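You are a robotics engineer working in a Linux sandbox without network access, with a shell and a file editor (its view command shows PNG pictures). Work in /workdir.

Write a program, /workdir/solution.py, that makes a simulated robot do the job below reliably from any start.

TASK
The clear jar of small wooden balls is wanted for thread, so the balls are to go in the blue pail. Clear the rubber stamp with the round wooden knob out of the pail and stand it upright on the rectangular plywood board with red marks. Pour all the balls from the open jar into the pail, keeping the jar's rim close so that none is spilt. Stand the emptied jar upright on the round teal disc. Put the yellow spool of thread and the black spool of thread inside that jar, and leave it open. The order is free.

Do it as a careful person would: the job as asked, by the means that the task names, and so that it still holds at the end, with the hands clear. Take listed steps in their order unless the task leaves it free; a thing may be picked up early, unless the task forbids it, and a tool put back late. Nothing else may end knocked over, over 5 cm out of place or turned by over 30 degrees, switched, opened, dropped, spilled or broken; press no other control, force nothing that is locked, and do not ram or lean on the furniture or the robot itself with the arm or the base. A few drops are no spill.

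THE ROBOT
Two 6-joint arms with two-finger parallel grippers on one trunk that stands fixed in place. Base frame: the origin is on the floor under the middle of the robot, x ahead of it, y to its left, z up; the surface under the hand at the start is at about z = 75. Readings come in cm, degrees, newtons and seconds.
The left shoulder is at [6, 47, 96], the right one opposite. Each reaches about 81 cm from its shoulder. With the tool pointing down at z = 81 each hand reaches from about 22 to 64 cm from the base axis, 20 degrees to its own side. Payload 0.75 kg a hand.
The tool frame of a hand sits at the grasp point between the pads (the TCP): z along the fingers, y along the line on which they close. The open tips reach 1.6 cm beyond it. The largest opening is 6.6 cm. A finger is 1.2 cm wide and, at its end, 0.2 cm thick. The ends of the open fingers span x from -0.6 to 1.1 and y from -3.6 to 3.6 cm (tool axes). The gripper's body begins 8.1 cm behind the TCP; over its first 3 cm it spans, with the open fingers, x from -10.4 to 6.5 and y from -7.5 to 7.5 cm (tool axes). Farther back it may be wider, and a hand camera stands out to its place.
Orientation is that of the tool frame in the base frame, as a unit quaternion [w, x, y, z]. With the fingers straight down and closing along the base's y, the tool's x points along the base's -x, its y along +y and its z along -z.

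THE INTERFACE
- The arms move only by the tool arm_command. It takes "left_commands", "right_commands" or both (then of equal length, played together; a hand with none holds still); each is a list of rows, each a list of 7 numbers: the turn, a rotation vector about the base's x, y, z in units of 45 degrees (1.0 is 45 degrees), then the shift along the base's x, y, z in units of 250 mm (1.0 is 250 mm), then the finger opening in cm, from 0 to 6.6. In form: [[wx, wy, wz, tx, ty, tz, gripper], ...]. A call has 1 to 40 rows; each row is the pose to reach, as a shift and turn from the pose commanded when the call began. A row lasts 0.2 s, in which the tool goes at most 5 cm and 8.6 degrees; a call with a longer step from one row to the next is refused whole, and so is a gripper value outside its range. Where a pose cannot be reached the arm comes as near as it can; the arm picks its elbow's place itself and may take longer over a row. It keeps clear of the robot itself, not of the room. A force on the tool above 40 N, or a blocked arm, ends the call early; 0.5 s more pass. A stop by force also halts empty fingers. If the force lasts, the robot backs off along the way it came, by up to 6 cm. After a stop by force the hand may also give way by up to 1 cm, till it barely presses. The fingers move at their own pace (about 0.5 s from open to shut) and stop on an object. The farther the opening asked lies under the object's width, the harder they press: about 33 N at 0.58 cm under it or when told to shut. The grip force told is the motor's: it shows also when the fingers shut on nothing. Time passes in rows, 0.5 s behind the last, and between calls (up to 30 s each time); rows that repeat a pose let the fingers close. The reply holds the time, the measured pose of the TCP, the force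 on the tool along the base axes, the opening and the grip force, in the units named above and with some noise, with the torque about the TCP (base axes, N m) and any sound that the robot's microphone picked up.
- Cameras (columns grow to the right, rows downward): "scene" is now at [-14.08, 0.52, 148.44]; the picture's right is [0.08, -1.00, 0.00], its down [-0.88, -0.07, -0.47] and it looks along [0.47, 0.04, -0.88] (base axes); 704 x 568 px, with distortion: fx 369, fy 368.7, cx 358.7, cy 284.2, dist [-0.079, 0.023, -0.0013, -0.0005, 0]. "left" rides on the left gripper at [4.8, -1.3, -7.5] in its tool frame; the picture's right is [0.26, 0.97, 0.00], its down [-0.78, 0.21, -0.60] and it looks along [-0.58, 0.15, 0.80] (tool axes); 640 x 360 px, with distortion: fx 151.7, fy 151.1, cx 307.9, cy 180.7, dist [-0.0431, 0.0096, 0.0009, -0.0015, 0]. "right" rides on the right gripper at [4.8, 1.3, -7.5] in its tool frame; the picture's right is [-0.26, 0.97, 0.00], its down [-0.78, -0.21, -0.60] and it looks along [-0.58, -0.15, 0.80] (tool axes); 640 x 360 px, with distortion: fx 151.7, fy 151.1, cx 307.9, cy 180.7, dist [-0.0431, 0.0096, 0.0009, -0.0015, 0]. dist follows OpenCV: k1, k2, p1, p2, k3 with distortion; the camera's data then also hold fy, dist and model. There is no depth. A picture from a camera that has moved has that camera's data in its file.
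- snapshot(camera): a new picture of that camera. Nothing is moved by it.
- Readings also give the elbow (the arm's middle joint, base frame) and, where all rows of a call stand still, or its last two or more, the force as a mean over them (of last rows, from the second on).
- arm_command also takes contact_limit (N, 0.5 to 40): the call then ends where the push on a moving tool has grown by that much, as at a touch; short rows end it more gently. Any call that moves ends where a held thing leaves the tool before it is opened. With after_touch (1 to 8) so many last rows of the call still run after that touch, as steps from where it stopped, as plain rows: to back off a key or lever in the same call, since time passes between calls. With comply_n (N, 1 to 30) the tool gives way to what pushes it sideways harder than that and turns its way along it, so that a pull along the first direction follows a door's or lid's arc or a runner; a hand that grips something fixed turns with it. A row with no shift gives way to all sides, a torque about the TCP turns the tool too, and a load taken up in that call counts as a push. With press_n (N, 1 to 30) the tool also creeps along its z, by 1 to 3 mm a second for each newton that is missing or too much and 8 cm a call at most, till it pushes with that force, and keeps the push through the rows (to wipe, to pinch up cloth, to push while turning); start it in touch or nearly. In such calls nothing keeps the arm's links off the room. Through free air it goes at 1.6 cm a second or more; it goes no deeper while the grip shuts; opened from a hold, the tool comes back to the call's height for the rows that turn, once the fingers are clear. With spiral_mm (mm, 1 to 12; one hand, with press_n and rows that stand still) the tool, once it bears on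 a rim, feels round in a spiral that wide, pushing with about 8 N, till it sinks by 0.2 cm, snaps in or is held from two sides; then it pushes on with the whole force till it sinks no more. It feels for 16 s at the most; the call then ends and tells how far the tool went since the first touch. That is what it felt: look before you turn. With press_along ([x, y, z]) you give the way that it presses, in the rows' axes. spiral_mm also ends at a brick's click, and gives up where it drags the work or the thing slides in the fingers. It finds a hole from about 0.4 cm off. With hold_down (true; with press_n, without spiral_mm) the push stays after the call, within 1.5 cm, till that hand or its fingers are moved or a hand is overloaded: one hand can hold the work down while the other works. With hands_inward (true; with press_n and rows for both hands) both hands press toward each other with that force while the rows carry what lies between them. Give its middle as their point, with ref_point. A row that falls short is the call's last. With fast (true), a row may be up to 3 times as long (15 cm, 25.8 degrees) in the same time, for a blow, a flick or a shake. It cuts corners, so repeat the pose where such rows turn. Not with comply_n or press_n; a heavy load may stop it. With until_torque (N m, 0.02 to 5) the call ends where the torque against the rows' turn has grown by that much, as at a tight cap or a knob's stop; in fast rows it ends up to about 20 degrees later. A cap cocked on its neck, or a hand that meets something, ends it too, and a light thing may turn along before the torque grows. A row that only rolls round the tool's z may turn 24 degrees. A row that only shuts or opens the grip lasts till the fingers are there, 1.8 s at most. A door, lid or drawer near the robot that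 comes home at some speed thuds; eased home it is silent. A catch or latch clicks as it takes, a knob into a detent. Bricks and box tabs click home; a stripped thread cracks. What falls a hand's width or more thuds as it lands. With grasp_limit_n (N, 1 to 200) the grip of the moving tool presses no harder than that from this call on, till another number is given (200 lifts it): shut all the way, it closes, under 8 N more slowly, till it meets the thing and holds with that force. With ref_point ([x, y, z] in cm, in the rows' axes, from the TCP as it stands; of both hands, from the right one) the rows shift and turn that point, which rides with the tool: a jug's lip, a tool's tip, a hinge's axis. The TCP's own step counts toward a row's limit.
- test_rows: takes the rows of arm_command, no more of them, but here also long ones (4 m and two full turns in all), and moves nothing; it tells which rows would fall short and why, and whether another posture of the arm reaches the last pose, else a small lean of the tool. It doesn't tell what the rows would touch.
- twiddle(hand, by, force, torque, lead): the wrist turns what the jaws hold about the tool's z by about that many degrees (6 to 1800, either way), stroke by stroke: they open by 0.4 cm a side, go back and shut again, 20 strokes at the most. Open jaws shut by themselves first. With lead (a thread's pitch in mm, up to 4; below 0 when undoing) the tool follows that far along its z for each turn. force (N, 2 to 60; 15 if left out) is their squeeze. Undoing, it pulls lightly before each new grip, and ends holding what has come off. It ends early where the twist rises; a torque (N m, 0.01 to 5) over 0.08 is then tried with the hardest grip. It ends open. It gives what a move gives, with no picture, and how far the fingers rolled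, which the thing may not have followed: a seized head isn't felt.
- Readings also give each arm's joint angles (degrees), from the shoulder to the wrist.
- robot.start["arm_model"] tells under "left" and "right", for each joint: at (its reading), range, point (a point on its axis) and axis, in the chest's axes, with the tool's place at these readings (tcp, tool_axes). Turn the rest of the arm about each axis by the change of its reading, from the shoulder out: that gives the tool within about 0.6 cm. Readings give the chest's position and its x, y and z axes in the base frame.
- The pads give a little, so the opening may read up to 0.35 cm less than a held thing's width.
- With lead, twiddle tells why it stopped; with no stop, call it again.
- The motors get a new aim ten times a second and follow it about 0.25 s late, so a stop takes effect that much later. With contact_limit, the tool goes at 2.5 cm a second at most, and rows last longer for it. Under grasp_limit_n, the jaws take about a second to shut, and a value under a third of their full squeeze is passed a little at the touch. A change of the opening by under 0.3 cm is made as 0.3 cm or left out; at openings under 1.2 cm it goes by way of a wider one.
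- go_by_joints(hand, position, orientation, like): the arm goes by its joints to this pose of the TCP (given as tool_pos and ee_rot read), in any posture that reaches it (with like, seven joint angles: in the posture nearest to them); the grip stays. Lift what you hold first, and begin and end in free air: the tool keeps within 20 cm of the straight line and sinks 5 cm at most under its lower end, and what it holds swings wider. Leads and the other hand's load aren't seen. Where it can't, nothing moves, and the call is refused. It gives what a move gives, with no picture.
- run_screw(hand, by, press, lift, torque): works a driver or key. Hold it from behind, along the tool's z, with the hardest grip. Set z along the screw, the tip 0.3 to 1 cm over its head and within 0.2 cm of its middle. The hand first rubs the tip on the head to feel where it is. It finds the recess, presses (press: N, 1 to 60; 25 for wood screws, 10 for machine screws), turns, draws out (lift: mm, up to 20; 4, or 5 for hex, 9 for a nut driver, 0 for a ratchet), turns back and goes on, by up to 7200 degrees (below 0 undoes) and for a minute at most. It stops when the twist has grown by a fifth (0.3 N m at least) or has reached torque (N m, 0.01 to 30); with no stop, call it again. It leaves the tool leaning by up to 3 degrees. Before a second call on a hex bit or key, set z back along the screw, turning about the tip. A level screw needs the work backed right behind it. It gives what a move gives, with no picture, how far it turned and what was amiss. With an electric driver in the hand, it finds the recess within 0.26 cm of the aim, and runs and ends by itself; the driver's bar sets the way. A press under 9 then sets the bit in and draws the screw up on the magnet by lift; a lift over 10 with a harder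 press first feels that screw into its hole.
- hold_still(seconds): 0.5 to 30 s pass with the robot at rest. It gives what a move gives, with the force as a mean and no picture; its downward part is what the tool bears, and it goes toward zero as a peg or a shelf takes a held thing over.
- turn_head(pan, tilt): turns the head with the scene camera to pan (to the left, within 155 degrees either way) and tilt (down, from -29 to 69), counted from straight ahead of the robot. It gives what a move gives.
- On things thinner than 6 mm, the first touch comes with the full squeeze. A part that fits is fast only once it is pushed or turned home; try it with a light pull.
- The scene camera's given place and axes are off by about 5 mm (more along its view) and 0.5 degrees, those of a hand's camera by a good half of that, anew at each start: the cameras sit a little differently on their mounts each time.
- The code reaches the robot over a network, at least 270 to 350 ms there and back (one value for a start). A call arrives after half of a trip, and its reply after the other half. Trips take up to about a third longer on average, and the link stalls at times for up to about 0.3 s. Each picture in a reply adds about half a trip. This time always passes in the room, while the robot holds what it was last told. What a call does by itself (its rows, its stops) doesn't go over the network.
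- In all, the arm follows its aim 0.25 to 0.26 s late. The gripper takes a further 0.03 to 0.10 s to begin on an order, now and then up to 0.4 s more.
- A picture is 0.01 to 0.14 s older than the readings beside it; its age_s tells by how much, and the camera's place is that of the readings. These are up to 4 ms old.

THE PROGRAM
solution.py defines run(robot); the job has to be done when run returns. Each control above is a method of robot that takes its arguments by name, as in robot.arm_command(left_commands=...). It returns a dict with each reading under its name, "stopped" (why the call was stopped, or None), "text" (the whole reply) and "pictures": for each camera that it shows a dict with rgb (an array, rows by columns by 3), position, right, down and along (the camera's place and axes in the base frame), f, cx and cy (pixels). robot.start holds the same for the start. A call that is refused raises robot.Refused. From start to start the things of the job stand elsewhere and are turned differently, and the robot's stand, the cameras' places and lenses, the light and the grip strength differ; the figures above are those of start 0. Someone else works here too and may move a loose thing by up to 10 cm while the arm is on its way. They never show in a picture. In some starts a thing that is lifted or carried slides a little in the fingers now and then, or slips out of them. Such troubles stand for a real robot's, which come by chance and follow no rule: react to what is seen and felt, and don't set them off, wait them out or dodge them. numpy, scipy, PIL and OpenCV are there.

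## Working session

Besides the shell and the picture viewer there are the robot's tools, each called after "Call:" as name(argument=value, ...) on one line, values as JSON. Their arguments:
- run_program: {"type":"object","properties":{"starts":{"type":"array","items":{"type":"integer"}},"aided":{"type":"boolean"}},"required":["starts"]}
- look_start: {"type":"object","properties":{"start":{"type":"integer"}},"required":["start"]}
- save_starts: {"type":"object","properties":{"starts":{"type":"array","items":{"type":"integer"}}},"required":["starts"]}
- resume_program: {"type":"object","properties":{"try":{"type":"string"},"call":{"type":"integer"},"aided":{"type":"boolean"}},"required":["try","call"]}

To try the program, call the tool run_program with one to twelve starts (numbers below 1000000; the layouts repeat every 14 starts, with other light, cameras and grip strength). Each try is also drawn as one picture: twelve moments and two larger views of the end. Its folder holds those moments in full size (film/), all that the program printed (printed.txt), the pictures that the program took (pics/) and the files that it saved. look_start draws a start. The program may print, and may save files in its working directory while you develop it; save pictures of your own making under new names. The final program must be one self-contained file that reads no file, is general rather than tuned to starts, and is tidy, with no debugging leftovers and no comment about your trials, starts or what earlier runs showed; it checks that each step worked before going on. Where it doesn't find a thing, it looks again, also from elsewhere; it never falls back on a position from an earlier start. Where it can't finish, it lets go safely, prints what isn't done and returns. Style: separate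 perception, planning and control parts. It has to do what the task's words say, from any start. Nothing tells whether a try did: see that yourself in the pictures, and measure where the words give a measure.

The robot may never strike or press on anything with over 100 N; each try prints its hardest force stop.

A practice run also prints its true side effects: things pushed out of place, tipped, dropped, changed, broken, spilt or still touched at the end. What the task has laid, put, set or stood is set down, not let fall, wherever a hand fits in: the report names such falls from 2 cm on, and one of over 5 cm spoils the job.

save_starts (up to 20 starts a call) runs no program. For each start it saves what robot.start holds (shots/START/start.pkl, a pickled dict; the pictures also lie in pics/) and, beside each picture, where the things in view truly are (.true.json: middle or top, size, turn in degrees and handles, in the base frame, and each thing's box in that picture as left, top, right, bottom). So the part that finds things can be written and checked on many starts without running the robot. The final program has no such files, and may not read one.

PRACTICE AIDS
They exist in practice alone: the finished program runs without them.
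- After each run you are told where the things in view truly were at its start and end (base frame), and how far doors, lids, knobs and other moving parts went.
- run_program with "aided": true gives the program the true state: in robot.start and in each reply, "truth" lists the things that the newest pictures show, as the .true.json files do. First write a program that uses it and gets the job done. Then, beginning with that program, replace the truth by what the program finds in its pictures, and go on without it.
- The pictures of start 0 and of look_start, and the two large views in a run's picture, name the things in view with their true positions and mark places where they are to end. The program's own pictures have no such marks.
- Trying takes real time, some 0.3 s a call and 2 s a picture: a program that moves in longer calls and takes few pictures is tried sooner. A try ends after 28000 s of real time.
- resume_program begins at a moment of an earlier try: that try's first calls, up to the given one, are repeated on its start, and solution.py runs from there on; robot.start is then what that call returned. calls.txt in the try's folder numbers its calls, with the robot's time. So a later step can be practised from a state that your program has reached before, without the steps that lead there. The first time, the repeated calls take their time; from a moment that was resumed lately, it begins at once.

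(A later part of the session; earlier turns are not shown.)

```bash
cd /workdir; head -c 29000 src/e_job.py
```

```text
# ======================================================================================
# The job
# ======================================================================================

STAMP_GRIPS = grips("stamp", DOWN, (81, 76, 70, 62), KNOB_HEIGHT, PINCH_DEPTH)
JAR_GRIPS = grips("jar", AHEAD, (30, 35, 40), 4.7, -0.5)
SPOOL_PITCHES, SPOOL_OVERLAP = (90, 82, 74, 66, 58), 0.9
STAMP_OPENING, SPOOL_OPENING = 5.4, 4.8
STAMP_SEARCH = lattice(np.arange(30.0, 55.0, 12.0), np.arange(-8.0, 53.0, 12.0), [TABLE])

# The fingertips stay this far above the jar's rim: in its mouth they have no room to open.
ABOVE_MOUTH = 0.25

# How far off the middle the stamp may stand on the board, and the jar on the disc; a jar that
# cannot be taken again is left where it still stands firmly.
ON_BOARD, ON_DISC, STILL_ON_DISC = 2.2, 1.8, 3.2

GOALS = {"stamp": "standing the stamp on the board", "balls": "pouring the balls into the pail",
         "jar": "standing the jar on the disc",
         **{name: f"putting the {label(name)} in the jar" for name in SPOOLS}}
MOST_STEPS, MOST_SETBACKS = 40, 10


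class Job:
    def __init__(self, robot):
        self.robot = robot
        self.things, self.seen, self.done = {}, set(), set()
        self.arms = self.left, self.right = Arm(robot, "left", self.things), Arm(robot, "right", self.things)
        self.survey, self.poured = None, False
        self.setbacks = Counter()
        robot.turn_head(pan=0, tilt=50)

    # Looking.

    def head_view(self):
        view = View(self.robot.snapshot(camera="scene")["pictures"]["scene"])
        view.table = table_colour(view) if self.survey is None else self.survey.table
        return view

    def find(self, name, view):
        """Note where a thing is; False if it does not show in this view."""
        if name in SPOOLS:
            place = next(iter(self.spool_places(name, view)), None)
        elif name == "jar":
            place = find_clear_jar(view, self.things["jar"], 12.0) if self.poured else find_full_jar(view)
        else:
            place = {"pail": find_pail, "board": find_board, "disc": find_disc}[name](view)
        if place is None and name == "board" and name in self.things:
            place = fit_board(view, self.things[name])
        if place is None:
            return False
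        self.things[name] = place
        self.seen.add(name)
        if name == "jar" and "balls" in self.done:
            self.done |= {spool for spool in SPOOLS if thread_area(view, place, spool) > 0.5}
        return True

    def spool_places(self, name, view):
        """Where a view shows something like this spool outside the jar, the likeliest first."""
        return [place for place in (find_spool(view, name), *find_threads(view, name)) if place is not None
                and not ("jar" in self.seen and flat_distance(place, self.things["jar"]) < 4.2)]

    def look_around(self):
        """Survey the table with both hands out of the way, and strike off what no longer holds."""
        for arm in self.arms:
            arm.park()
        self.survey, self.seen = self.head_view(), set()
        held = {arm.held.name for arm in self.arms if arm.held}
        for name in ("pail", "board", "disc", "jar", *SPOOLS):
            if name in SPOOLS and name in self.done:
                self.things.pop(name, None)
            elif name not in held:
                self.find(name, self.survey)
        if "stamp" in self.done and flat_distance(self.things["stamp"], self.things["board"]) > ON_BOARD + 1:
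            self.done.remove("stamp")
        self.done.discard("jar")
        if "balls" in self.done and "jar" not in held:
            allowed = ON_DISC if self.setbacks["jar"] < 5 else STILL_ON_DISC
            if flat_distance(self.need("jar"), self.things["disc"]) < allowed:
                self.things["jar"][2] = TABLE + DISC_HEIGHT
                self.done.add("jar")

    def look_down(self, arm, point, distance, steepest=72, heading=None):
        """A hand's view of a point from above; None if the hand cannot get there."""
        heading = bearing(arm, point) if heading is None else heading
        route = plan_view(arm, point, heading, steepest, distance, self.things)
        if route is None:
            return None
        arm.move(*route)
        return arm.look(self.survey)

    def sweep(self, arm):
        """A hand's views of its half of the table from one place after another."""
        arm.bend_wrist(DOWN)
        for y in (-34, -16, 2):
            view = self.look_down(arm, np.array([42.0, y if arm is self.right else -y, TABLE]), 38, 58)
            if view is not None:
                yield view

    def need(self, name):
        """The place of a thing; if the survey does not show it, a hand looks for it."""
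        if name not in self.seen:
            arm = self.left if self.right.held or (name == "board" and not self.left.held) else self.right
            found = any(self.find(name, view) for view in self.sweep(arm))
            arm.park()
            if not found:
                raise Setback(f"the {label(name)} is not to be seen")
        return self.things[name]

    def check_unmoved(self, name):
        before = self.things[name]
        if not self.find(name, self.head_view()) or flat_distance(before, self.things[name]) > 1.2:
            raise Setback(f"the {name} is no longer where it was")

    def pail_under(self, arm, view):
        """The pail's foot as the hand above it sees it."""
        rim = find_rim(view, self.things["pail"], 6.0)
        if rim is None or flat_distance(rim, self.things["pail"]) > 5.5:
            raise Setback("the pail is no longer where it was")
        return arm.level(view, rim, RIM) - PAIL_HEIGHT * UP

    def sight(self, arm, view, name, near, reach, rests):
        """The frame of the stamp or a spool as a hand sees it from above; None if it is not there."""
        if name in SPOOLS and rests == [UPRIGHT]:
            flange = find_flange(view, near + SPOOL_HEIGHT * UP, reach)
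            thing = flange and standing(ranged(view, flange) - SPOOL_HEIGHT * UP)
        else:
            thing = find_body(view, name, near, reach, rests)
        if thing is None:
            return None
        place = place_of(name, thing)
        if any(flat_distance(place, self.things[other]) < 3.5 for other in without(self.things, name)
               if other in BODIES):
            return None
        self.things[name] = arm.level(view, place, support(place, self.things)[2])
        return thing.shifted(self.things[name] - place)

    # Taking things from above.

    def take(self, arm, grip, thing, opening, heights):
        """Close in on a thing from above, looking again at each height, then pinch and lift it."""
        name, place = grip.name, place_of(grip.name, thing)
        arm.opening = opening
        goal = grip.at(thing)
        if flat_distance(arm.pose.p, goal.p) > 12 or abs(turn_of(arm.pose.R.T @ goal.R)).max() > 0.3:
            arm.travel(goal.shifted((heights[0] + 2) * UP))
        tilt, roll = rest = rest_of(thing)
        rests = [rest] if rest in RESTS else [(tilt + extra, roll) for extra in (0, -5, 5)]
        surveys = self.survey if name in SPOOLS else None, None
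        for height, reach, survey in zip(heights, (2.5, 1.5), surveys):
            arm.settle(grip.at(thing).shifted(height * UP), 0.5)
            seen = self.sight(arm, arm.look(survey), name, place, reach, rests)
            if seen is None or abs(seen.R[:, 2] @ thing.R[:, 2]) < 0.95:
                raise Setback(f"the {label(name)} is no longer where it was")
            thing, place = thing.shifted(self.things[name] - place), self.things[name]
        arm.settle(grip.at(thing))
        arm.grasp(grip, thing, (2.4 if is_upright(thing) else 1.2, 3.6))
        arm.withdraw()

    def raise_up(self, arm, name, thing):
        """Stand a tipped thing up, or first lay it where there is room for that."""
        others, place = without(self.things, name), place_of(name, thing)
        free = find_free_places(self.survey)
        nearest = list(spaced(sorted(free, key=lambda other: flat_distance(other, place)), 5.0))[:6]
        places = [others["board"], *nearest, place] if name == "stamp" else [*nearest, place]
        grip, goal = (rest_of(thing) in RESTS and plan_righting(arm, name, thing, places, others)
                      or plan_relaying(arm, name, thing, free, others))
        self.take(arm, grip, thing, PINCH_OPENING, (8.0, 3.2))
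        arm.travel(retreat_from(arm.held.at(goal)))
        arm.set_down(arm.held.at(goal))

    # The stamp.

    def clear_stamp(self):
        """Bring the stamp one step nearer to standing on the board, or see that it does."""
        arm = self.left
        self.need("pail")
        self.need("board")
        if not arm.held:
            stamp, view = self.seek_stamp()
            if not is_upright(stamp):
                self.raise_up(arm, "stamp", stamp)
                return
            if self.is_on_board(stamp, view):
                self.done.add("stamp")
                return
            others = without(self.things, "stamp")
            grip = choose_grip(arm, STAMP_GRIPS, STAMP_OPENING, (stamp.p, others))
            stamp = plan_reach(arm, grip, stamp.p, STAMP_OPENING, others)
            self.take(arm, grip, stamp, STAMP_OPENING, (9.0, 3.2))
        self.stand_stamp()

    def seek_stamp(self):
        """Look for the stamp where it was last, in the pail, on the board and then round about."""
        arm, pail = self.left, self.things["pail"]
        last = self.things.get("stamp", pail)
        first = pail if flat_distance(last, pail) < PAIL_RADIUS else last
        elsewhere = sorted(STAMP_SEARCH, key=lambda place: flat_distance(place, last))
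        arm.opening = OPEN
        for place in spaced([first, pail, self.things["board"], *elsewhere], 3.0):
            distance, rests = (28, RESTS + LEANING) if place is pail else (21, RESTS)
            view = self.look_down(arm, at_height(place, TABLE + KNOB_HEIGHT), distance)
            if view is not None:
                if place is pail:
                    place = self.things["pail"] = self.pail_under(arm, view)
                stamp = self.sight(arm, view, "stamp", support(place, self.things), 7.0, rests)
                if stamp is not None:
                    return stamp, view
        raise Setback("the stamp is not to be seen")

    def is_on_board(self, stamp, view):
        """Compare stamp and board in one picture, and note the stamp's place if it is right."""
        board = self.things["board"]
        seen = fit_board(view, board) if flat_distance(stamp.p, board) < 5 else None
        offset = stamp.p - (board if seen is None else seen)
        if flat_distance(offset, (0, 0)) > ON_BOARD:
            return False
        self.things["stamp"] = board + offset
        return True

    def stand_stamp(self):
        arm = self.left
        goal = plan_reach(arm, arm.held, self.things["board"], OPEN, self.things)
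        arm.travel(arm.held.at(goal).shifted(11 * UP))
        arm.look(self.survey)
        self.check_unmoved("board")
        arm.set_down(arm.held.at(goal))

    # The jar.

    def empty_jar(self):
        self.need("pail")
        self.need("disc")
        if not self.right.held:
            self.take_jar(support(self.need("jar"), self.things))
        if "balls" not in self.done:
            self.pour()
        self.stand_jar()

    def take_jar(self, foot):
        arm, others = self.right, without(self.things, "jar")
        grip = choose_grip(arm, JAR_GRIPS, OPEN, (foot, others), (self.things["disc"], others))
        jar = plan_reach(arm, grip, foot, OPEN, others)
        back = -grip.at(jar).R[:, 2]
        arm.opening = OPEN
        if arm.wrist == DOWN:
            arm.look(self.survey)  # From above, the hand finds its pose more surely than from the side.
        arm.bend_wrist(AHEAD)
        arm.travel(grip.at(jar).shifted(10 * back + 3 * UP))
        for reach, survey, distance in ((3.0, self.survey, 7.0), (1.25, None, 3.8), (0.75, None, 2.6)):
            view = arm.look(survey)
            jar = range_jar(view, jar, reach, 0.75)
            if jar is None:
                raise Setback("the jar is no longer where it was")
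            jar = Pose(arm.level(view, jar.p, foot[2]), jar.R)
            arm.settle(grip.at(jar).shifted(distance * back), distance / 20)
        arm.settle(grip.at(jar))
        arm.grasp(grip, jar, (2 * JAR_RADIUS - 0.8, 2 * JAR_RADIUS + 0.4))
        arm.withdraw()

    def pour(self):
        arm = self.right
        tilting, pouring = plan_pour(arm, arm.held, self.things["pail"])
        arm.travel(tilting[0])
        try:
            arm.move(*tilting[1:])
            shift = self.pail_under(arm, arm.look()) - self.things["pail"]
            self.tip_out([pose.shifted(shift) for pose in pouring])
        finally:
            if arm.held:
                arm.move(*[pose.shifted(2 * UP) for pose in tilting[::-1]])

    def tip_out(self, poses):
        """Turn the jar over till it is empty; balls that lodge at its shoulder are shaken out."""
        arm = self.right
        self.poured = True
        arm.move(poses[0], pace=0.7)
        arm.move(*poses[1:-1], pace=0.5)
        for _ in range(4):
            arm.move(poses[-2], poses[-3].shifted(2 * UP), pace=0.5)
            left = ball_area(arm.look(), arm.load())
            if left < 0.12:
                self.done.add("balls")
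                break
            arm.move(*poses[-2:], pace=0.5)
            arm.move(*[Pose(poses[-1].p, poses[-1].R @ turn(roll * UP)) for roll in (-0.2, 0.0) * 3])
        arm.move(*[pose.shifted(2 * UP) for pose in poses[1::-1]])
        if "balls" not in self.done:
            raise Setback("balls stay in the jar")

    def stand_jar(self):
        """Set the jar down by a picture that shows both the disc and how the jar sits in the fingers."""
        arm = self.right
        goal = plan_reach(arm, arm.held, self.things["disc"], OPEN, self.things)
        pose = arm.held.at(goal)
        arm.travel(pose.shifted(UP - 11 * pose.R[:, 2]))
        view = arm.look(self.survey)
        jar = range_jar(view, arm.load(), 2.0, 1.5)
        if jar is not None:
            arm.held = arm.held._replace(load=arm.pose.inverse().carry(jar))
        disc = find_disc(view, around(goal.p, 4))
        disc = None if disc is None else range_disc(view, disc)
        if disc is None or flat_distance(disc, goal.p) > 1.2:
            self.check_unmoved("disc")
        if disc is not None:
            goal = Pose(arm.level(view, disc, goal.p[2]), goal.R)
        arm.move(arm.held.at(goal).shifted(5.5 * UP))
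        arm.set_down(arm.held.at(goal))

    # The spools.

    def stow(self, name):
        arm = self.right
        arm.bend_wrist(DOWN)
        if not arm.held:
            spool = self.seek_spool(name)
            if not is_upright(spool):
                self.raise_up(arm, name, spool)
                return
            others = without(self.things, name)
            candidates = grips(name, DOWN, SPOOL_PITCHES, SPOOL_HEIGHT, TIP - SPOOL_OVERLAP)
            grip = choose_grip(arm, candidates, SPOOL_OPENING, (spool.p, others),
                               (self.things["jar"] + 6 * UP, without(others, "jar")))
            spool = plan_reach(arm, grip, spool.p, SPOOL_OPENING, others)
            self.take(arm, grip, spool, SPOOL_OPENING, (8.0, 2.3))
        self.put_in_jar()

    def seek_spool(self, name):
        """Look closely at each place where the survey, or else the hand, shows something like the spool."""
        arm = self.right
        arm.opening = OPEN
        overviews = chain([self.survey], self.sweep(arm))
        for place in spaced((place for view in overviews for place in self.spool_places(name, view)), 2.5):
            view = self.look_down(arm, place + 2 * UP, 18)
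            spool = view and self.sight(arm, view, name, support(place, self.things), 3.5, [UPRIGHT, ON_SIDE])
            if spool is not None:
                return spool
        raise Setback(f"the {label(name)} is not to be seen")

    def sight_jar(self, view, near, reach):
        """Foot of the jar in the view of the hand that carries a spool; the disc gives the hand's height."""
        if view is None:
            raise Setback("the hand cannot get over the jar")
        arm = self.right
        view.hide(arm.pose.to_world(arm.held.outline()))
        disc = range_disc(view, near + self.things["disc"] - self.things["jar"])
        if disc is not None:
            arm.level(view, disc, TABLE + DISC_HEIGHT)
        jar = find_clear_jar(view, near, reach)
        if jar is None:
            raise Setback("the jar is no longer where it was")
        return jar

    def put_in_jar(self):
        arm, grip, jar = self.right, self.right.held, self.things["jar"]
        heading = heading_of(plan_reach(arm, grip, jar + 6 * UP, 3.5, without(self.things, "jar")))
        jar = self.sight_jar(self.look_down(arm, jar + 4 * UP, 21, 70, heading), jar, 3.0)
        arm.settle(grip.at(standing(jar + (JAR_HEIGHT + 2.0) * UP, heading)), 0.6)
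        jar = self.sight_jar(arm.look(self.survey), jar, 1.0)
        pose = grip.at(standing(jar + (JAR_HEIGHT + 0.6) * UP, heading))
        arm.settle(pose, 0.25)
        tips = pose.to_world(finger_points(arm.width))[:, 2].min()
        if arm.sink(pose.shifted((jar[2] + JAR_HEIGHT + ABOVE_MOUTH - tips) * UP), 1.5):
            arm.unload()
        arm.release_in_mouth()
        arm.withdraw()

    # Carrying on till all is done.

    def next_step(self):
        """What to do next, as the name of the thing and the task; None for both when all is done."""
        if "stamp" not in self.done:
            return "stamp", self.clear_stamp
        if "jar" not in self.done:
            return "jar", self.empty_jar
        spools = [name for name in SPOOLS if name not in self.done]
        if not spools:
            return None, None
        easier = min(spools, key=lambda name: self.setbacks[name] // 3)
        name = self.right.held.name if self.right.held else easier
        return name, lambda: self.stow(name)

    def work(self):
        for _ in range(MOST_STEPS):
            name = None
            try:
                self.look_around()
                name, task = self.next_step()
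                if task is None:
                    return
                self.lay_down(lambda arm: arm.held.name != name)
                task()
            except (Setback, self.robot.Refused) as setback:
                self.recover(setback)
                self.setbacks[name] += 1
                if self.setbacks[name] >= MOST_SETBACKS:
                    return

    def lay_down(self, condition):
        """Put back what a hand holds, if the condition applies to that hand."""
        for arm in self.arms:
            if arm.held and condition(arm):
                arm.put_back()

    def recover(self, setback):
        """Note what went wrong, put back what is badly held and get the hands clear."""
        for _ in range(3):
            print(f"Setback: {setback}.")
            try:
                self.lay_down(lambda arm: arm.slid or not is_upright(arm.taken_at.carry(arm.held.load)))
                for arm in self.arms:
                    if arm.pose.p[2] < RIM - 4:
                        arm.withdraw()
                return
            except (Setback, self.robot.Refused) as another:
                setback = another

    def finish(self):
        """Let go of everything, take the hands away and tell what is not done."""
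        for _ in range(3):
            try:
                self.lay_down(lambda arm: True)
                for arm in self.arms:
                    arm.park()
                break
            except (Setback, self.robot.Refused) as setback:
                self.recover(setback)
        undone = [text for name, text in GOALS.items() if name not in self.done]
        print("Not done: " + "; ".join(undone) + "." if undone else "The job is done.")


def run(robot):
    job = Job(robot)
    try:
        job.work()
    finally:
        job.finish()
```

```bash
cd /workdir; head -c 29500 src/b_perception.py
```

```text
# ======================================================================================
# Perception
# ======================================================================================

# A colour is (brightness, red over green, green over blue) in logs, relative to the table top.
Colour = namedtuple("Colour", "mean spread")
BARE = Colour((0.0, 0.0, 0.0), (0.25, 0.07, 0.07))
TEAL = Colour((0.2, -0.42, -0.19), (0.6, 0.12, 0.12))
WHITE = Colour((0.55, -0.13, -0.16), (0.3, 0.12, 0.12))
PLYWOOD = Colour((0.2, 0.04, 0.11), (0.4, 0.1, 0.12))
RED = Colour((-0.14, 0.42, 0.08), (0.5, 0.17, 0.18))
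BALLS = Colour((-0.6, 0.02, 0.12), (0.45, 0.1, 0.14))
THREADS = {"yellow": Colour((-0.4, 0.02, 0.95), (0.6, 0.15, 0.45)),
           "black": Colour((-1.5, -0.09, -0.24), (0.55, 0.2, 0.25))}

# Weights of red, green and blue that make an outline stand out.
BLUENESS = np.array([-1.0, 0.4, 0.6])
YELLOWNESS = np.array([0.5, 0.5, -0.6])
WHITENESS = np.array([0.0, 0.0, 1.0])

WORK_ZONE = ((22.0, 66.0), (-52.0, 52.0))
SPARE_ZONE = ((28.0, 56.0), (-46.0, 46.0))
MAP_ZONE = ((22.0, 88.0), (-60.0, 54.0))

Circle = namedtuple("Circle", "centre scale support")
Match = namedtuple("Match", "score pose")


class View:
    """One picture with its camera model."""

    def __init__(self, picture):
        self.rgb = picture["rgb"].astype(np.float32)
        left, _, right = np.linalg.svd(
            np.column_stack([picture["right"], picture["down"], picture["along"]]))
        self.pose = Pose(np.array(picture["position"], float), left @ right)
        self.matrix = np.array([[picture["f"], 0, picture["cx"]],
                                [0, picture.get("fy", picture["f"]), picture["cy"]], [0, 0, 1.0]])
        self.distortion = np.array(picture.get("dist", np.zeros(5)), float)
        self.hidden = np.zeros(self.rgb.shape[:2], np.uint8)
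        self.table = None

    def project(self, points, pose=None):
        local = (pose or self.pose).to_local(points)
        depth = np.maximum(local[..., 2], 1e-3)
        x, y = np.clip(local[..., 0] / depth, -4, 4), np.clip(local[..., 1] / depth, -4, 4)
        k1, k2, p1, p2, k3 = self.distortion
        r2 = np.minimum(x * x + y * y, 8.0)
        gain = 1 + r2 * (k1 + r2 * (k2 + r2 * k3))
        u = x * gain + 2 * p1 * x * y + p2 * (r2 + 2 * x * x)
        v = y * gain + 2 * p2 * x * y + p1 * (r2 + 2 * y * y)
        pixels = np.stack([u, v], -1) * self.matrix.diagonal()[:2] + self.matrix[:2, 2]
        return np.where(local[..., 2:] > 0.1, pixels, -1e4)

    def rays(self, pixels):
        """Unit sight lines in the camera's own axes."""
        flat = cv2.undistortPointsIter(np.asarray(pixels, float).reshape(-1, 1, 2), self.matrix,
                                       self.distortion, None, None, (3, 20, 1e-6)).reshape(-1, 2)
        return unit(np.column_stack([flat, np.ones(len(flat))])).reshape(*pixels.shape[:-1], 3)

    def sample(self, image, points):
        """Values of a one-channel image at points in space; NaN where the picture has none."""
        pixels = self.project(points).astype(np.float32)
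        count = pixels.size // 2
        padded = np.resize(pixels, (-(-count // 1024), 1024, 2))
        image = np.where(self.hidden, np.nan, image).astype(np.float32)
        values = cv2.remap(image, padded, None, cv2.INTER_LINEAR, borderValue=np.nan)
        return values.ravel()[:count].reshape(pixels.shape[:-1])

    def hide(self, points):
        """Ignore the part of the picture that a convex body covers."""
        hull = cv2.convexHull(np.round(self.project(points)).astype(np.int32))
        cv2.fillConvexPoly(self.hidden, hull, 1)
        cv2.polylines(self.hidden, [hull], True, 1, 5)

    def channel(self, weights):
        return (self.rgb / self.table) @ weights

    def tint(self):
        logs = np.log((self.rgb + 8) / (self.table + 8))
        return np.dstack([logs.mean(2), logs[..., 0] - logs[..., 1], logs[..., 1] - logs[..., 2]])

    def likeness(self, colour):
        return np.exp(-0.5 * (((self.tint() - colour.mean) / colour.spread) ** 2).sum(2))


def table_colour(view):
    """Colour of the bare table top in this camera, the reference for all other colours."""
    points = lattice(np.arange(32, 58, 0.7), np.arange(-45, 45, 0.7), [TABLE])
    seen = np.column_stack([view.sample(view.rgb[..., k], points) for k in range(3)])
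    seen = seen[np.isfinite(seen).all(1)]
    seen = seen[(seen[:, 0] > seen[:, 2]) & (seen.sum(1) > 150)]
    if len(seen) < 100:
        raise Setback("the table is not in view")
    return np.median(seen, axis=0)


def seen_mean(values, least=0.4):
    """Mean over the last axis of what is in view; NaN if too little of it is."""
    seen = np.isfinite(values)
    count = seen.sum(-1)
    total = np.where(seen, values, 0).sum(-1) / np.maximum(count, 1)
    return np.where(count >= least * values.shape[-1], total, np.nan)


def around(place, reach):
    return (place[0] - reach, place[0] + reach), (place[1] - reach, place[1] + reach)


class Spots:
    """Candidate places on a level, each with axes (toward the camera, sideways, up)."""

    def __init__(self, view, zone, step, z):
        self.view = view
        self.places = lattice(np.arange(*zone[0], step), np.arange(*zone[1], step), [z])
        toward = unit((view.pose.p - self.places) * [1, 1, 0] + 1e-6 * np.array([1, 0, 0]))
        self.axes = np.stack([toward, np.cross(UP, toward), np.broadcast_to(UP, toward.shape)], 1)

    def sample(self, image, pattern):
        return self.view.sample(image, self.places[:, None] + np.asarray(pattern) @ self.axes)

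    def mean(self, image, pattern):
        return seen_mean(self.sample(image, pattern))

    def best(self, score, least):
        score = np.nan_to_num(score, nan=-1.0)
        index = score.argmax()
        return self.places[index] if score[index] >= least else None


def edge_offsets(view, image, points, normals, reach):
    """How far along each normal the image falls most steeply, and by how much."""
    steps = np.linspace(-reach, reach, 41)
    profile = view.sample(image, points[:, None] + steps[:, None] * normals[:, None])
    pixel = np.linalg.norm(points - view.pose.p, axis=1).mean() / view.matrix[0, 0]
    width = max(0.7 * pixel / (steps[1] - steps[0]), 0.7)
    fall = np.nan_to_num(-gaussian_filter1d(profile, width, axis=1, order=1))
    peak = np.clip(fall.argmax(1), 1, len(steps) - 2)
    before, top, after = (fall[np.arange(len(peak)), peak + k] for k in (-1, 0, 1))
    fine = np.clip(0.5 * (after - before) / np.maximum(2 * top - before - after, 1e-9), -1, 1)
    is_peak = (top >= before) & (top >= after) & (before != 0) & (after != 0)
    return steps[peak] + fine * (steps[1] - steps[0]), np.where(is_peak, 3.5 * width * top, 0.0)


def fit_circle(view, image, centre, radius, reach, contrast, slack=0.1):
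    """Fit the outline of a level circle that is brighter than its surroundings in the image."""
    spokes = ring(1.0, count=72)
    design = spokes + UP
    pixel = np.linalg.norm(centre - view.pose.p) / view.matrix[0, 0]
    size = radius
    for narrowing in (1.0, 0.7, 0.5):
        offsets, strength = edge_offsets(view, image, centre + size * spokes, spokes,
                                         max(narrowing * reach, 3 * pixel))
        strong = strength > contrast
        fix = np.zeros(3)
        for tolerance in np.geomspace(max(reach, pixel), 0.6 * pixel, 6):
            weight = strong / (1 + ((offsets - design @ fix) / tolerance) ** 2)
            hold = pixel / (slack * radius)
            fix = np.linalg.lstsq(np.vstack([design * weight[:, None], np.diag([0.1, 0.1, hold])]),
                                  np.r_[offsets * weight, 0, 0, hold * (radius - size)], rcond=None)[0]
        centre, size = centre + fix * [1, 1, 0], size + fix[2]
    support = np.mean(strong & (np.abs(offsets - design @ fix) < pixel))
    return Circle(centre, size / radius, support)


def ranged(view, circle):
    """Centre of a fitted circle of known size, with its distance taken from how large it looks."""
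    return view.pose.p + (circle.centre - view.pose.p) / circle.scale


def pail_blue(view):
    return np.clip((-0.15 - view.tint()[..., 1]) / 0.2, 0, 1)


def find_pail(view, zone=WORK_ZONE):
    blue = pail_blue(view)
    spots = Spots(view, zone, 0.7, RIM)
    inside = np.vstack([ring(0.88 * PAIL_RADIUS, count=20), ring(0.6 * PAIL_RADIUS)])
    outside = ring(1.12 * PAIL_RADIUS, count=24, span=(70, 290))
    place = spots.best(spots.mean(blue, inside) - spots.mean(blue, outside), 0.6)
    if place is None:
        return None
    rim = fit_circle(view, view.channel(BLUENESS), place, PAIL_RADIUS, 1.6, 0.15, slack=0.005)
    return at_height(rim.centre, TABLE) if rim.support > 0.25 else None


def find_rim(view, near, reach):
    """Centre of the pail's rim from close above, where its size tells how far away it is."""
    blue = pail_blue(view)
    centres = at_height(near, RIM) + lattice(*[np.arange(-reach, reach, 0.4)] * 2, np.arange(-3, 3.1, 0.4))
    inside, outside = (view.sample(blue, centres[:, None] + ring(PAIL_RADIUS + k, count=36))
                       for k in (-0.4, 0.4))
    score = np.nan_to_num(inside - outside).mean(1)
    if score.max() < 0.3:
        return None
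    return ranged(view, fit_circle(view, blue, centres[score.argmax()], PAIL_RADIUS, 0.6, 0.3))


def find_disc(view, zone=WORK_ZONE):
    teal = view.likeness(TEAL)
    spots = Spots(view, zone, 0.5, TABLE + DISC_HEIGHT)
    inside = ring(DISC_RADIUS - 0.6, count=20)
    outside = ring(DISC_RADIUS + 0.8, count=20)
    place = spots.best(spots.mean(teal, inside) - spots.mean(teal, outside), 0.45)
    if place is None:
        return None
    edge = fit_circle(view, view.channel(BLUENESS), place, DISC_RADIUS, 0.9, 0.15, slack=0.02)
    return edge.centre if edge.support > 0.4 else None


def range_disc(view, near):
    """Middle of the disc from close by, where its size tells how far away it is."""
    edge = fit_circle(view, view.channel(BLUENESS), near, DISC_RADIUS, 1.2, 0.15)
    return ranged(view, edge) if edge.support > 0.4 else None


def find_board(view, zone=WORK_ZONE):
    """Middle of the plywood board, found by its red marks."""
    red = view.likeness(RED)
    spots = Spots(view, zone, 0.6, TABLE + BOARD_HEIGHT)
    marks = spots.mean(red, np.vstack([ring(0.7, count=5), ring(1.4, count=9), ring(2.1)]))
    wood = spots.mean(view.likeness(PLYWOOD), ring(3.4, count=16))
    place = spots.best(np.sqrt(np.minimum(marks, 0.4) * wood), 0.42)
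    return None if place is None else fit_board(view, place)


def fit_board(view, place):
    """Middle of the board that lies near this place, by its four edges."""
    yellow = view.channel(YELLOWNESS)
    ends = lattice([-BOARD_LENGTH / 2, BOARD_LENGTH / 2], np.linspace(-3, 3, 7), [0])
    sides = lattice(np.linspace(-7, 7, 12), [-BOARD_WIDTH / 2, BOARD_WIDTH / 2], [0])
    border = np.vstack([ends, sides])
    outward = np.sign(np.vstack([ends * [1, 0, 0], sides * [0, 1, 0]]))
    yaw = 0.0
    for reach, step, yaws, margin in ((5.0, 0.5, np.arange(0, 180, 6), 0.7),
                                      (0.6, 0.15, np.arange(-4, 5), 0.3)):
        places = place + lattice(*[np.arange(-reach, reach + 1e-6, step)] * 2, [0])
        turns = np.array([turn(np.radians(yaw + extra) * UP).T for extra in yaws])
        inner, outer = (view.sample(yellow, places[:, None, None] + (border + k * outward) @ turns)
                        for k in (-margin, margin))
        contrast = np.nan_to_num(np.clip(inner - outer, -0.2, 0.2)).mean(-1)
        index = np.unravel_index(contrast.argmax(), contrast.shape)
        place, yaw = places[index[0]], yaw + yaws[index[1]]
    return place if contrast.max() > 0.05 else None


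def find_spool(view, name, zone=WORK_ZONE):
    """Foot of the standing spool with thread of this colour."""
    white, thread = view.likeness(WHITE), view.likeness(THREADS[name])
    spots = Spots(view, zone, 0.3, TABLE)
    top = spots.mean(white, ring(0.9, SPOOL_HEIGHT, 8))
    body = spots.mean(thread, np.vstack([ring(THREAD_RADIUS, z, 3, (-45, 45)) for z in (0.9, 1.8, 2.7)]))
    beside = spots.mean(thread, lattice([0, 1], [-2.0, 2.0], [1.8]))
    place = spots.best(np.sqrt(top * np.maximum(body - beside, 0)), 0.5)
    if place is None:
        return None
    flange = fit_flange(view, place + SPOOL_HEIGHT * UP, slack=0.01)
    return at_height(flange.centre, TABLE) if flange.support > 0.3 else place


def fit_flange(view, centre, slack=0.1):
    return fit_circle(view, view.channel(WHITENESS), centre, SPOOL_RADIUS, 0.7, 0.2, slack=slack)


def find_flange(view, near, reach):
    """The white top of a standing spool, seen from above."""
    white = view.likeness(WHITE)
    spots = Spots(view, around(near, reach), 0.15, near[2])
    dull = spots.mean(white, ring(0.1, count=3)) + spots.mean(white, ring(1.8, count=16))
    place = spots.best(spots.mean(white, ring(0.9)) - dull / 2, 0.25)
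    if place is None:
        return None
    flange = fit_flange(view, place)
    return flange if flange.support > 0.55 else None


def find_full_jar(view, zone=WORK_ZONE):
    """Foot of the jar, by the mottled heap of balls in it and then by its outline."""
    brightness = view.tint()[..., 0]
    spots = Spots(view, zone, 0.4, TABLE)
    heap = np.vstack([ring(2.3, z, 7, (-65, 65)) for z in (1.0, 1.8, 2.6)] + [ring(1.2, 3.0, 7)])
    beside = np.vstack([ring(3.7, 0.0, 7, (-80, 80)), lattice([0], [-3.6, 3.6], [1.5, 3.0])])
    shade = spots.sample(brightness, heap)
    grain = seen_mean(np.abs(shade - spots.sample(brightness, heap + [0.2, 0.4, 0.0])))
    darker = seen_mean(np.clip(spots.sample(brightness, beside) - seen_mean(shade)[:, None], 0, 0.6))
    colour = spots.mean(view.likeness(BALLS), heap)
    place = spots.best(colour * darker / 0.6 * np.minimum(grain / 0.1, 1), 0.47)
    foot = None if place is None else find_clear_jar(view, place, 2.0)
    return place if foot is None else foot


def outlines_of(view, parts):
    """For each convex part of a body, the points of its outline that this camera sees, and their normals."""
    sight = unit(np.vstack(parts).mean(0) - view.pose.p)
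    plane, nearer, outlines = square_to(sight), [], []
    for part in sorted(parts, key=lambda part: part.mean(0) @ sight):
        rays = part - view.pose.p
        depth = rays @ sight
        flat = (rays @ plane.T / depth[:, None]).astype(np.float32)
        corners = cv2.convexHull(flat, returnPoints=False).ravel()
        loop = np.r_[corners, corners[0]]
        length = np.r_[0, np.cumsum(np.linalg.norm(np.diff(flat[loop], axis=0), axis=1))]
        marks = np.arange(0, length[-1], 0.35 / depth.mean())
        columns = np.column_stack([flat, part / depth[:, None], 1 / depth])[loop].T
        even = np.column_stack([np.interp(marks, length, column) for column in columns])
        along = unit(np.roll(even[:, :2], -1, 0) - np.roll(even[:, :2], 1, 0))
        shown = [all(cv2.pointPolygonTest(hull, tuple(row[:2]), False) < 0 for hull in nearer)
                 for row in even]
        if any(shown):
            outlines.append((even[shown, 2:5] / even[shown, 5:], along[shown] @ [[0, -1], [1, 0]] @ plane))
        nearer.append(flat[corners])
    return outlines


def any_edges(view):
    """A judge of shifted outlines: how well edges of any colour run along them."""
    down, right = np.gradient(cv2.GaussianBlur(view.tint() * [1, 3, 3], (0, 0), 1.0), axis=(0, 1))
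    size = np.sqrt((right ** 2 + down ** 2).sum(2)) + 1e-9
    field = ((right + 1j * down) ** 2).sum(2) / size / (size + 0.02)

    def judge(points, normals, shifts):
        tangents = np.cross(normals, unit(points - view.pose.p))
        along = view.project(points + 0.05 * tangents) - view.project(points)
        wanted, places = (unit(along) @ [1j, -1]) ** 2, shifts[:, None] + points
        fit = view.sample(field.real, places) * wanted.real + view.sample(field.imag, places) * wanted.imag
        return np.nan_to_num(fit, nan=0.3).mean(-1)
    return judge


def glass_edges(view):
    """A judge of shifted outlines: how much darker it is just inside them, as behind glass."""
    brightness = cv2.GaussianBlur(view.tint()[..., 0], (0, 0), 0.5)

    def judge(points, normals, shifts):
        places = shifts[:, None] + points
        inner, outer = (view.sample(brightness, places + k * normals) for k in (-0.15, 0.15))
        return seen_mean(np.clip(outer - inner, -0.1, 0.2), 0.5)
    return judge


def match_body(view, judge, name, poses, reach, depth=0.0):
    """The pose whose outline fits best, shifted within reach on its level and within depth off it."""
    def best(poses, span, rises):
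        matches = []
        for pose in poses:
            outlines = outlines_of(view, [pose.to_world(part) for part in BODIES[name].parts])
            sight = outlines[0][0].mean(0) - view.pose.p
            shifts = lattice(span, span, rises) @ np.array([[1, 0, 0], [0, 1, 0], sight / sight[2]])
            fits = [np.fmax(judge(points, normals, shifts), 0) for points, normals in outlines]
            scores = np.prod(fits, axis=0) ** (1 / len(fits))
            matches.append(Match(scores.max(), pose.shifted(shifts[scores.argmax()])))
        return max(matches, key=lambda match: match.score)

    rough = best(poses, np.arange(-reach, reach, 0.25), [0]).pose
    middle = place_of(name, rough)
    spun = [standing(middle, angle).carry(rough.shifted(-middle))
            for angle in (range(-6, 7, 3) if len(poses) > 1 else [0])]
    return best(spun, np.arange(-0.49, 0.5, 0.07), np.arange(-depth, depth + 0.01, 0.2))


def find_clear_jar(view, near, reach):
    """Foot of the standing jar, by its outline."""
    match = match_body(view, glass_edges(view), "jar", [standing(near)], reach)
    return match.pose.p if match.score > 0.095 else None


def range_jar(view, jar, reach, rise):
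    """Frame of the jar from close beside it, where its size tells how far away it is."""
    judge = glass_edges(view)
    for wide, high, step in ((reach, rise, 0.25), (0.3, 0.3, 0.075)):
        points, normals = outlines_of(view, [jar.to_world(part) for part in BODIES["jar"].parts])[0]
        shifts = lattice(*[np.arange(-extent, extent + 1e-6, step) for extent in (wide, wide, high)])
        scores = np.nan_to_num(judge(points, normals, shifts))
        jar = jar.shifted(shifts[scores.argmax()])
    return jar if scores.max() > 0.105 else None


def find_body(view, name, near, reach, rests):
    """Frame of the stamp or a spool that rests in one of these ways; its size tells how far away it is."""
    judge, matches = any_edges(view), []
    for rest in rests:
        upright_span, tipped_span = (180, 360) if name == "stamp" else (1, 180)
        poses = [resting(name, near, heading, rest)
                 for heading in range(0, upright_span if rest == UPRIGHT else tipped_span, 12)]
        match = match_body(view, judge, name, poses, reach, 1.4)
        matches.append(match._replace(score=match.score - 0.03 * (rest not in RESTS)))
    match = max(matches, key=lambda match: match.score)
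    return match.pose if match.score > (0.46 if name == "stamp" else 0.55) else None


def find_threads(view, name, zone=WORK_ZONE):
    """Places of small patches of this thread's colour with something pale at them, the likeliest first."""
    thread, white = view.likeness(THREADS[name]), view.likeness(WHITE)
    spots = Spots(view, zone, 0.3, TABLE + SPOOL_RADIUS)
    patch = spots.mean(thread, ring(0.8, count=8)) - 2 * spots.mean(thread, ring(3.2, count=16))
    ends = np.vstack([ring(radius, count=16) for radius in (1.9, 2.2, 2.5)])
    pale = np.nan_to_num(spots.sample(white, ends)).max(1)
    score, places = np.nan_to_num(patch * np.minimum(0.5 + pale, 1)), []
    while len(places) < 3 and score.max() > 0.25:
        places.append(at_height(spots.places[score.argmax()], TABLE))
        score[np.linalg.norm(spots.places - places[-1], axis=1) < 4] = 0
    return places


def find_free_places(view):
    """Places with nothing but bare table around them."""
    spots = Spots(view, SPARE_ZONE, 2.0, TABLE)
    patch = np.vstack([ring(radius, count=20) for radius in (1, 2.5, 4, 5.5)])
    bare = spots.sample(view.likeness(BARE), patch)
    return spots.places[(np.nan_to_num(bare) > 0.1).mean(1) > 0.95]


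def area_within(view, mask, points):
    """Area in square cm that a mask covers inside the outline of some points, at their distance."""
    hull = cv2.convexHull(view.project(points).astype(np.int32))
    region = cv2.fillConvexPoly(np.zeros_like(view.hidden), hull, 1)
    solid = cv2.morphologyEx(mask * region * (1 - view.hidden), cv2.MORPH_OPEN, np.ones((3, 3)))
    return solid.sum() * (np.linalg.norm(points.mean(0) - view.pose.p) / view.matrix[0, 0]) ** 2


def thread_area(view, foot, name):
    """How much thread of this colour shows inside the standing jar."""
    inside = foot + np.vstack([ring(MOUTH_RADIUS, z) for z in (0.5, JAR_HEIGHT)])
    return area_within(view, view.likeness(THREADS[name]) > 0.3, inside)


def ball_area(view, jar):
    """How much wood shows at the shoulder of the upturned jar, seen against the pail."""
    tint = cv2.GaussianBlur(view.tint(), (0, 0), 1.0)
    wooden = (tint[..., 0] > -0.9) & (tint[..., 1] > -0.15) & (tint[..., 2] > -0.12)
    return area_within(view, wooden, jar.to_world(np.vstack([ring(2.3, z) for z in (4.4, 6.6)])))


def find_camera_mount(view, tool):
    """How far the hand camera sits from its stated place, in tool axes, by the open fingertips."""
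    points, normals, tangents = [], [], []
    for side in (-1, 1):
        near, far = np.array([0.84, side * 3.32, TIP]), np.array([-0.15, side * 3.32, TIP])
        edges = ((far, near - far, (0, 0, 1), np.linspace(0.25, 0.75, 5)),
                 (far, np.array([-0.27, side * 0.05, -1]), (-1, 0, 0.25), np.linspace(0.3, 2, 8)),
                 (near + [0, side * 0.15, 0], np.array([0.22, side * 0.39, -1]), (1, 0, 0.25),
                  np.linspace(0.3, 2, 8)))
        for start, direction, normal, shares in edges:
            points += [start + share * direction for share in shares]
            normals += [normal] * len(shares)
            tangents += [direction] * len(shares)
    points, normals = tool.to_world(points), unit(np.array(normals)) @ tool.R.T
    along = unit(view.project(points + 0.01 * np.array(tangents) @ tool.R.T) - view.project(points))
    across = np.column_stack([-along[:, 1], along[:, 0]])
    dark = -view.rgb.mean(2)
    shift = np.zeros(3)
    for reach, image, scale in ((1.2, np.maximum(dark, -70), 2.0), (0.8, np.maximum(dark, -70), 1.0),
                                (0.4, dark, 0.5), (0.3, dark, 0.5)):
        offsets, _ = edge_offsets(view, image, points - shift, normals, reach)
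        found = view.project(points - shift + offsets[:, None] * normals)
        fit = least_squares(lambda s: np.r_[((view.project(points - s) - found) * across).sum(1), s],
                            shift, loss="cauchy", f_scale=scale)
        shift = fit.x
    return shift @ tool.R, np.mean(np.abs(fit.fun[:-3]) < 0.7)


def match_table(view, survey, sights, pose, search, least):
    """Points of the table top in the head camera's picture, and the pixels that show them here."""
    def features(rgb):
        logs = np.log(rgb + 12)
        grey = logs.mean(2)
        return np.dstack([grey, 1.2 * (logs[..., 0] - logs[..., 2]), 2.5 * (logs[..., 1] - grey)])

    half = 8
    rays = sights @ pose.R.T
    points = pose.p + rays * ((TABLE + 0.2 - pose.p[2]) / np.minimum(rays[..., 2:], -1e-3))
    valid = rays[..., 2] < -0.2
    for axis, (low, high) in enumerate(MAP_ZONE):
        valid &= (points[..., axis] > low) & (points[..., axis] < high)
    expected = cv2.remap(features(survey.rgb), survey.project(points).astype(np.float32), None,
                         cv2.INTER_LINEAR)
    expected = cv2.GaussianBlur(expected, (0, 0), 0.7)
    actual = cv2.GaussianBlur(features(view.rgb), (0, 0), 0.8)
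    valid = cv2.erode(valid.astype(np.uint8), np.ones((2 * half + 3,) * 2), borderValue=0)
    corners = sum(cv2.cornerMinEigenVal(np.ascontiguousarray(expected[..., k]), 7) for k in range(3))
    corners *= valid * (1 - view.hidden)
    rows, columns = np.nonzero((corners == cv2.dilate(corners, np.ones((7, 7))))
                               & (corners > 0.002 * corners.max()))
    places, pixels = [], []
    for index in np.argsort(-corners[rows, columns])[:400]:
        v, u = rows[index], columns[index]
        top, left = max(0, v - half - search), max(0, u - half - search)
        score = cv2.matchTemplate(actual[top:v + half + search + 1, left:u + half + search + 1],
                                  expected[v - half:v + half + 1, u - half:u + half + 1],
                                  cv2.TM_CCOEFF_NORMED)
        _, peak, _, (a, b) = cv2.minMaxLoc(score)
        if peak > least and 0 < a < score.shape[1] - 1 and 0 < b < score.shape[0] - 1:
            before = np.array([score[b, a - 1], score[b - 1, a]])
            after = np.array([score[b, a + 1], score[b + 1, a]])
            fine = 0.5 * (after - before) / (2 * peak - before - after + 1e-9)
            places.append(points[v, u])
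            pixels.append(np.array([left + a + half, top + b + half]) + fine)
    return np.array(places), np.array(pixels)


def commonest_turn(seen, wanted):
    """The small rotation that brings the most sight lines onto their targets."""
    best, most = np.eye(3), 0.0
    for pair in np.random.default_rng(0).integers(len(seen), size=(200, 2)):
        left, _, right = np.linalg.svd(wanted[pair].T @ seen[pair])
        guess = left @ np.diag([1, 1, np.linalg.det(left @ right)]) @ right
        count = np.exp(-(np.linalg.norm(seen @ guess.T - wanted, axis=1) / 0.02) ** 2).sum()
        if count > most and np.trace(guess) > 2.97:
            best, most = guess, count
    return best


def locate_hand(view, survey, camera_pose, error, spread):
    """The hand's pose error (turn in radians, shift) that lines its picture up with the survey.

    camera_pose maps an error to the camera's pose; error and spread are the prior.
    """
    height, width = view.hidden.shape
    sights = view.rays(lattice(np.arange(height), np.arange(width))[:, ::-1]).reshape(height, width, 3)
    estimate = error.copy()
    for search, least, scales in ((24, 0.7, (3, 3, 2, 2)), (5, 0.8, (1.5, 1.5, 1, 1)),
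                                  (3, 0.8, (1.2, 0.8, 0.8, 0.8))):
        pose = camera_pose(estimate)
        places, pixels = match_table(view, survey, sights, pose, search, least)
        if len(places) < 12:
            return None
        if search > 5:
            rough = commonest_turn(view.rays(pixels) @ pose.R.T, unit(places - pose.p))
            estimate[:3] += turn_of(rough)
            estimate[3:] += pose.p - camera_pose(estimate).p

        def misfit(guess):
            return view.project(places, camera_pose(guess)) - pixels

        for scale in scales:
            weight = 1 / (1 + (misfit(estimate) ** 2).sum(1, keepdims=True) / scale ** 2)
            estimate = least_squares(lambda e: np.r_[(misfit(e) * weight).ravel(), (e - error) / spread],
                                     estimate, method="lm").x
    agreeing = np.linalg.norm(misfit(estimate), axis=1) < 1.2
    return estimate if agreeing.sum() >= 12 else None
```

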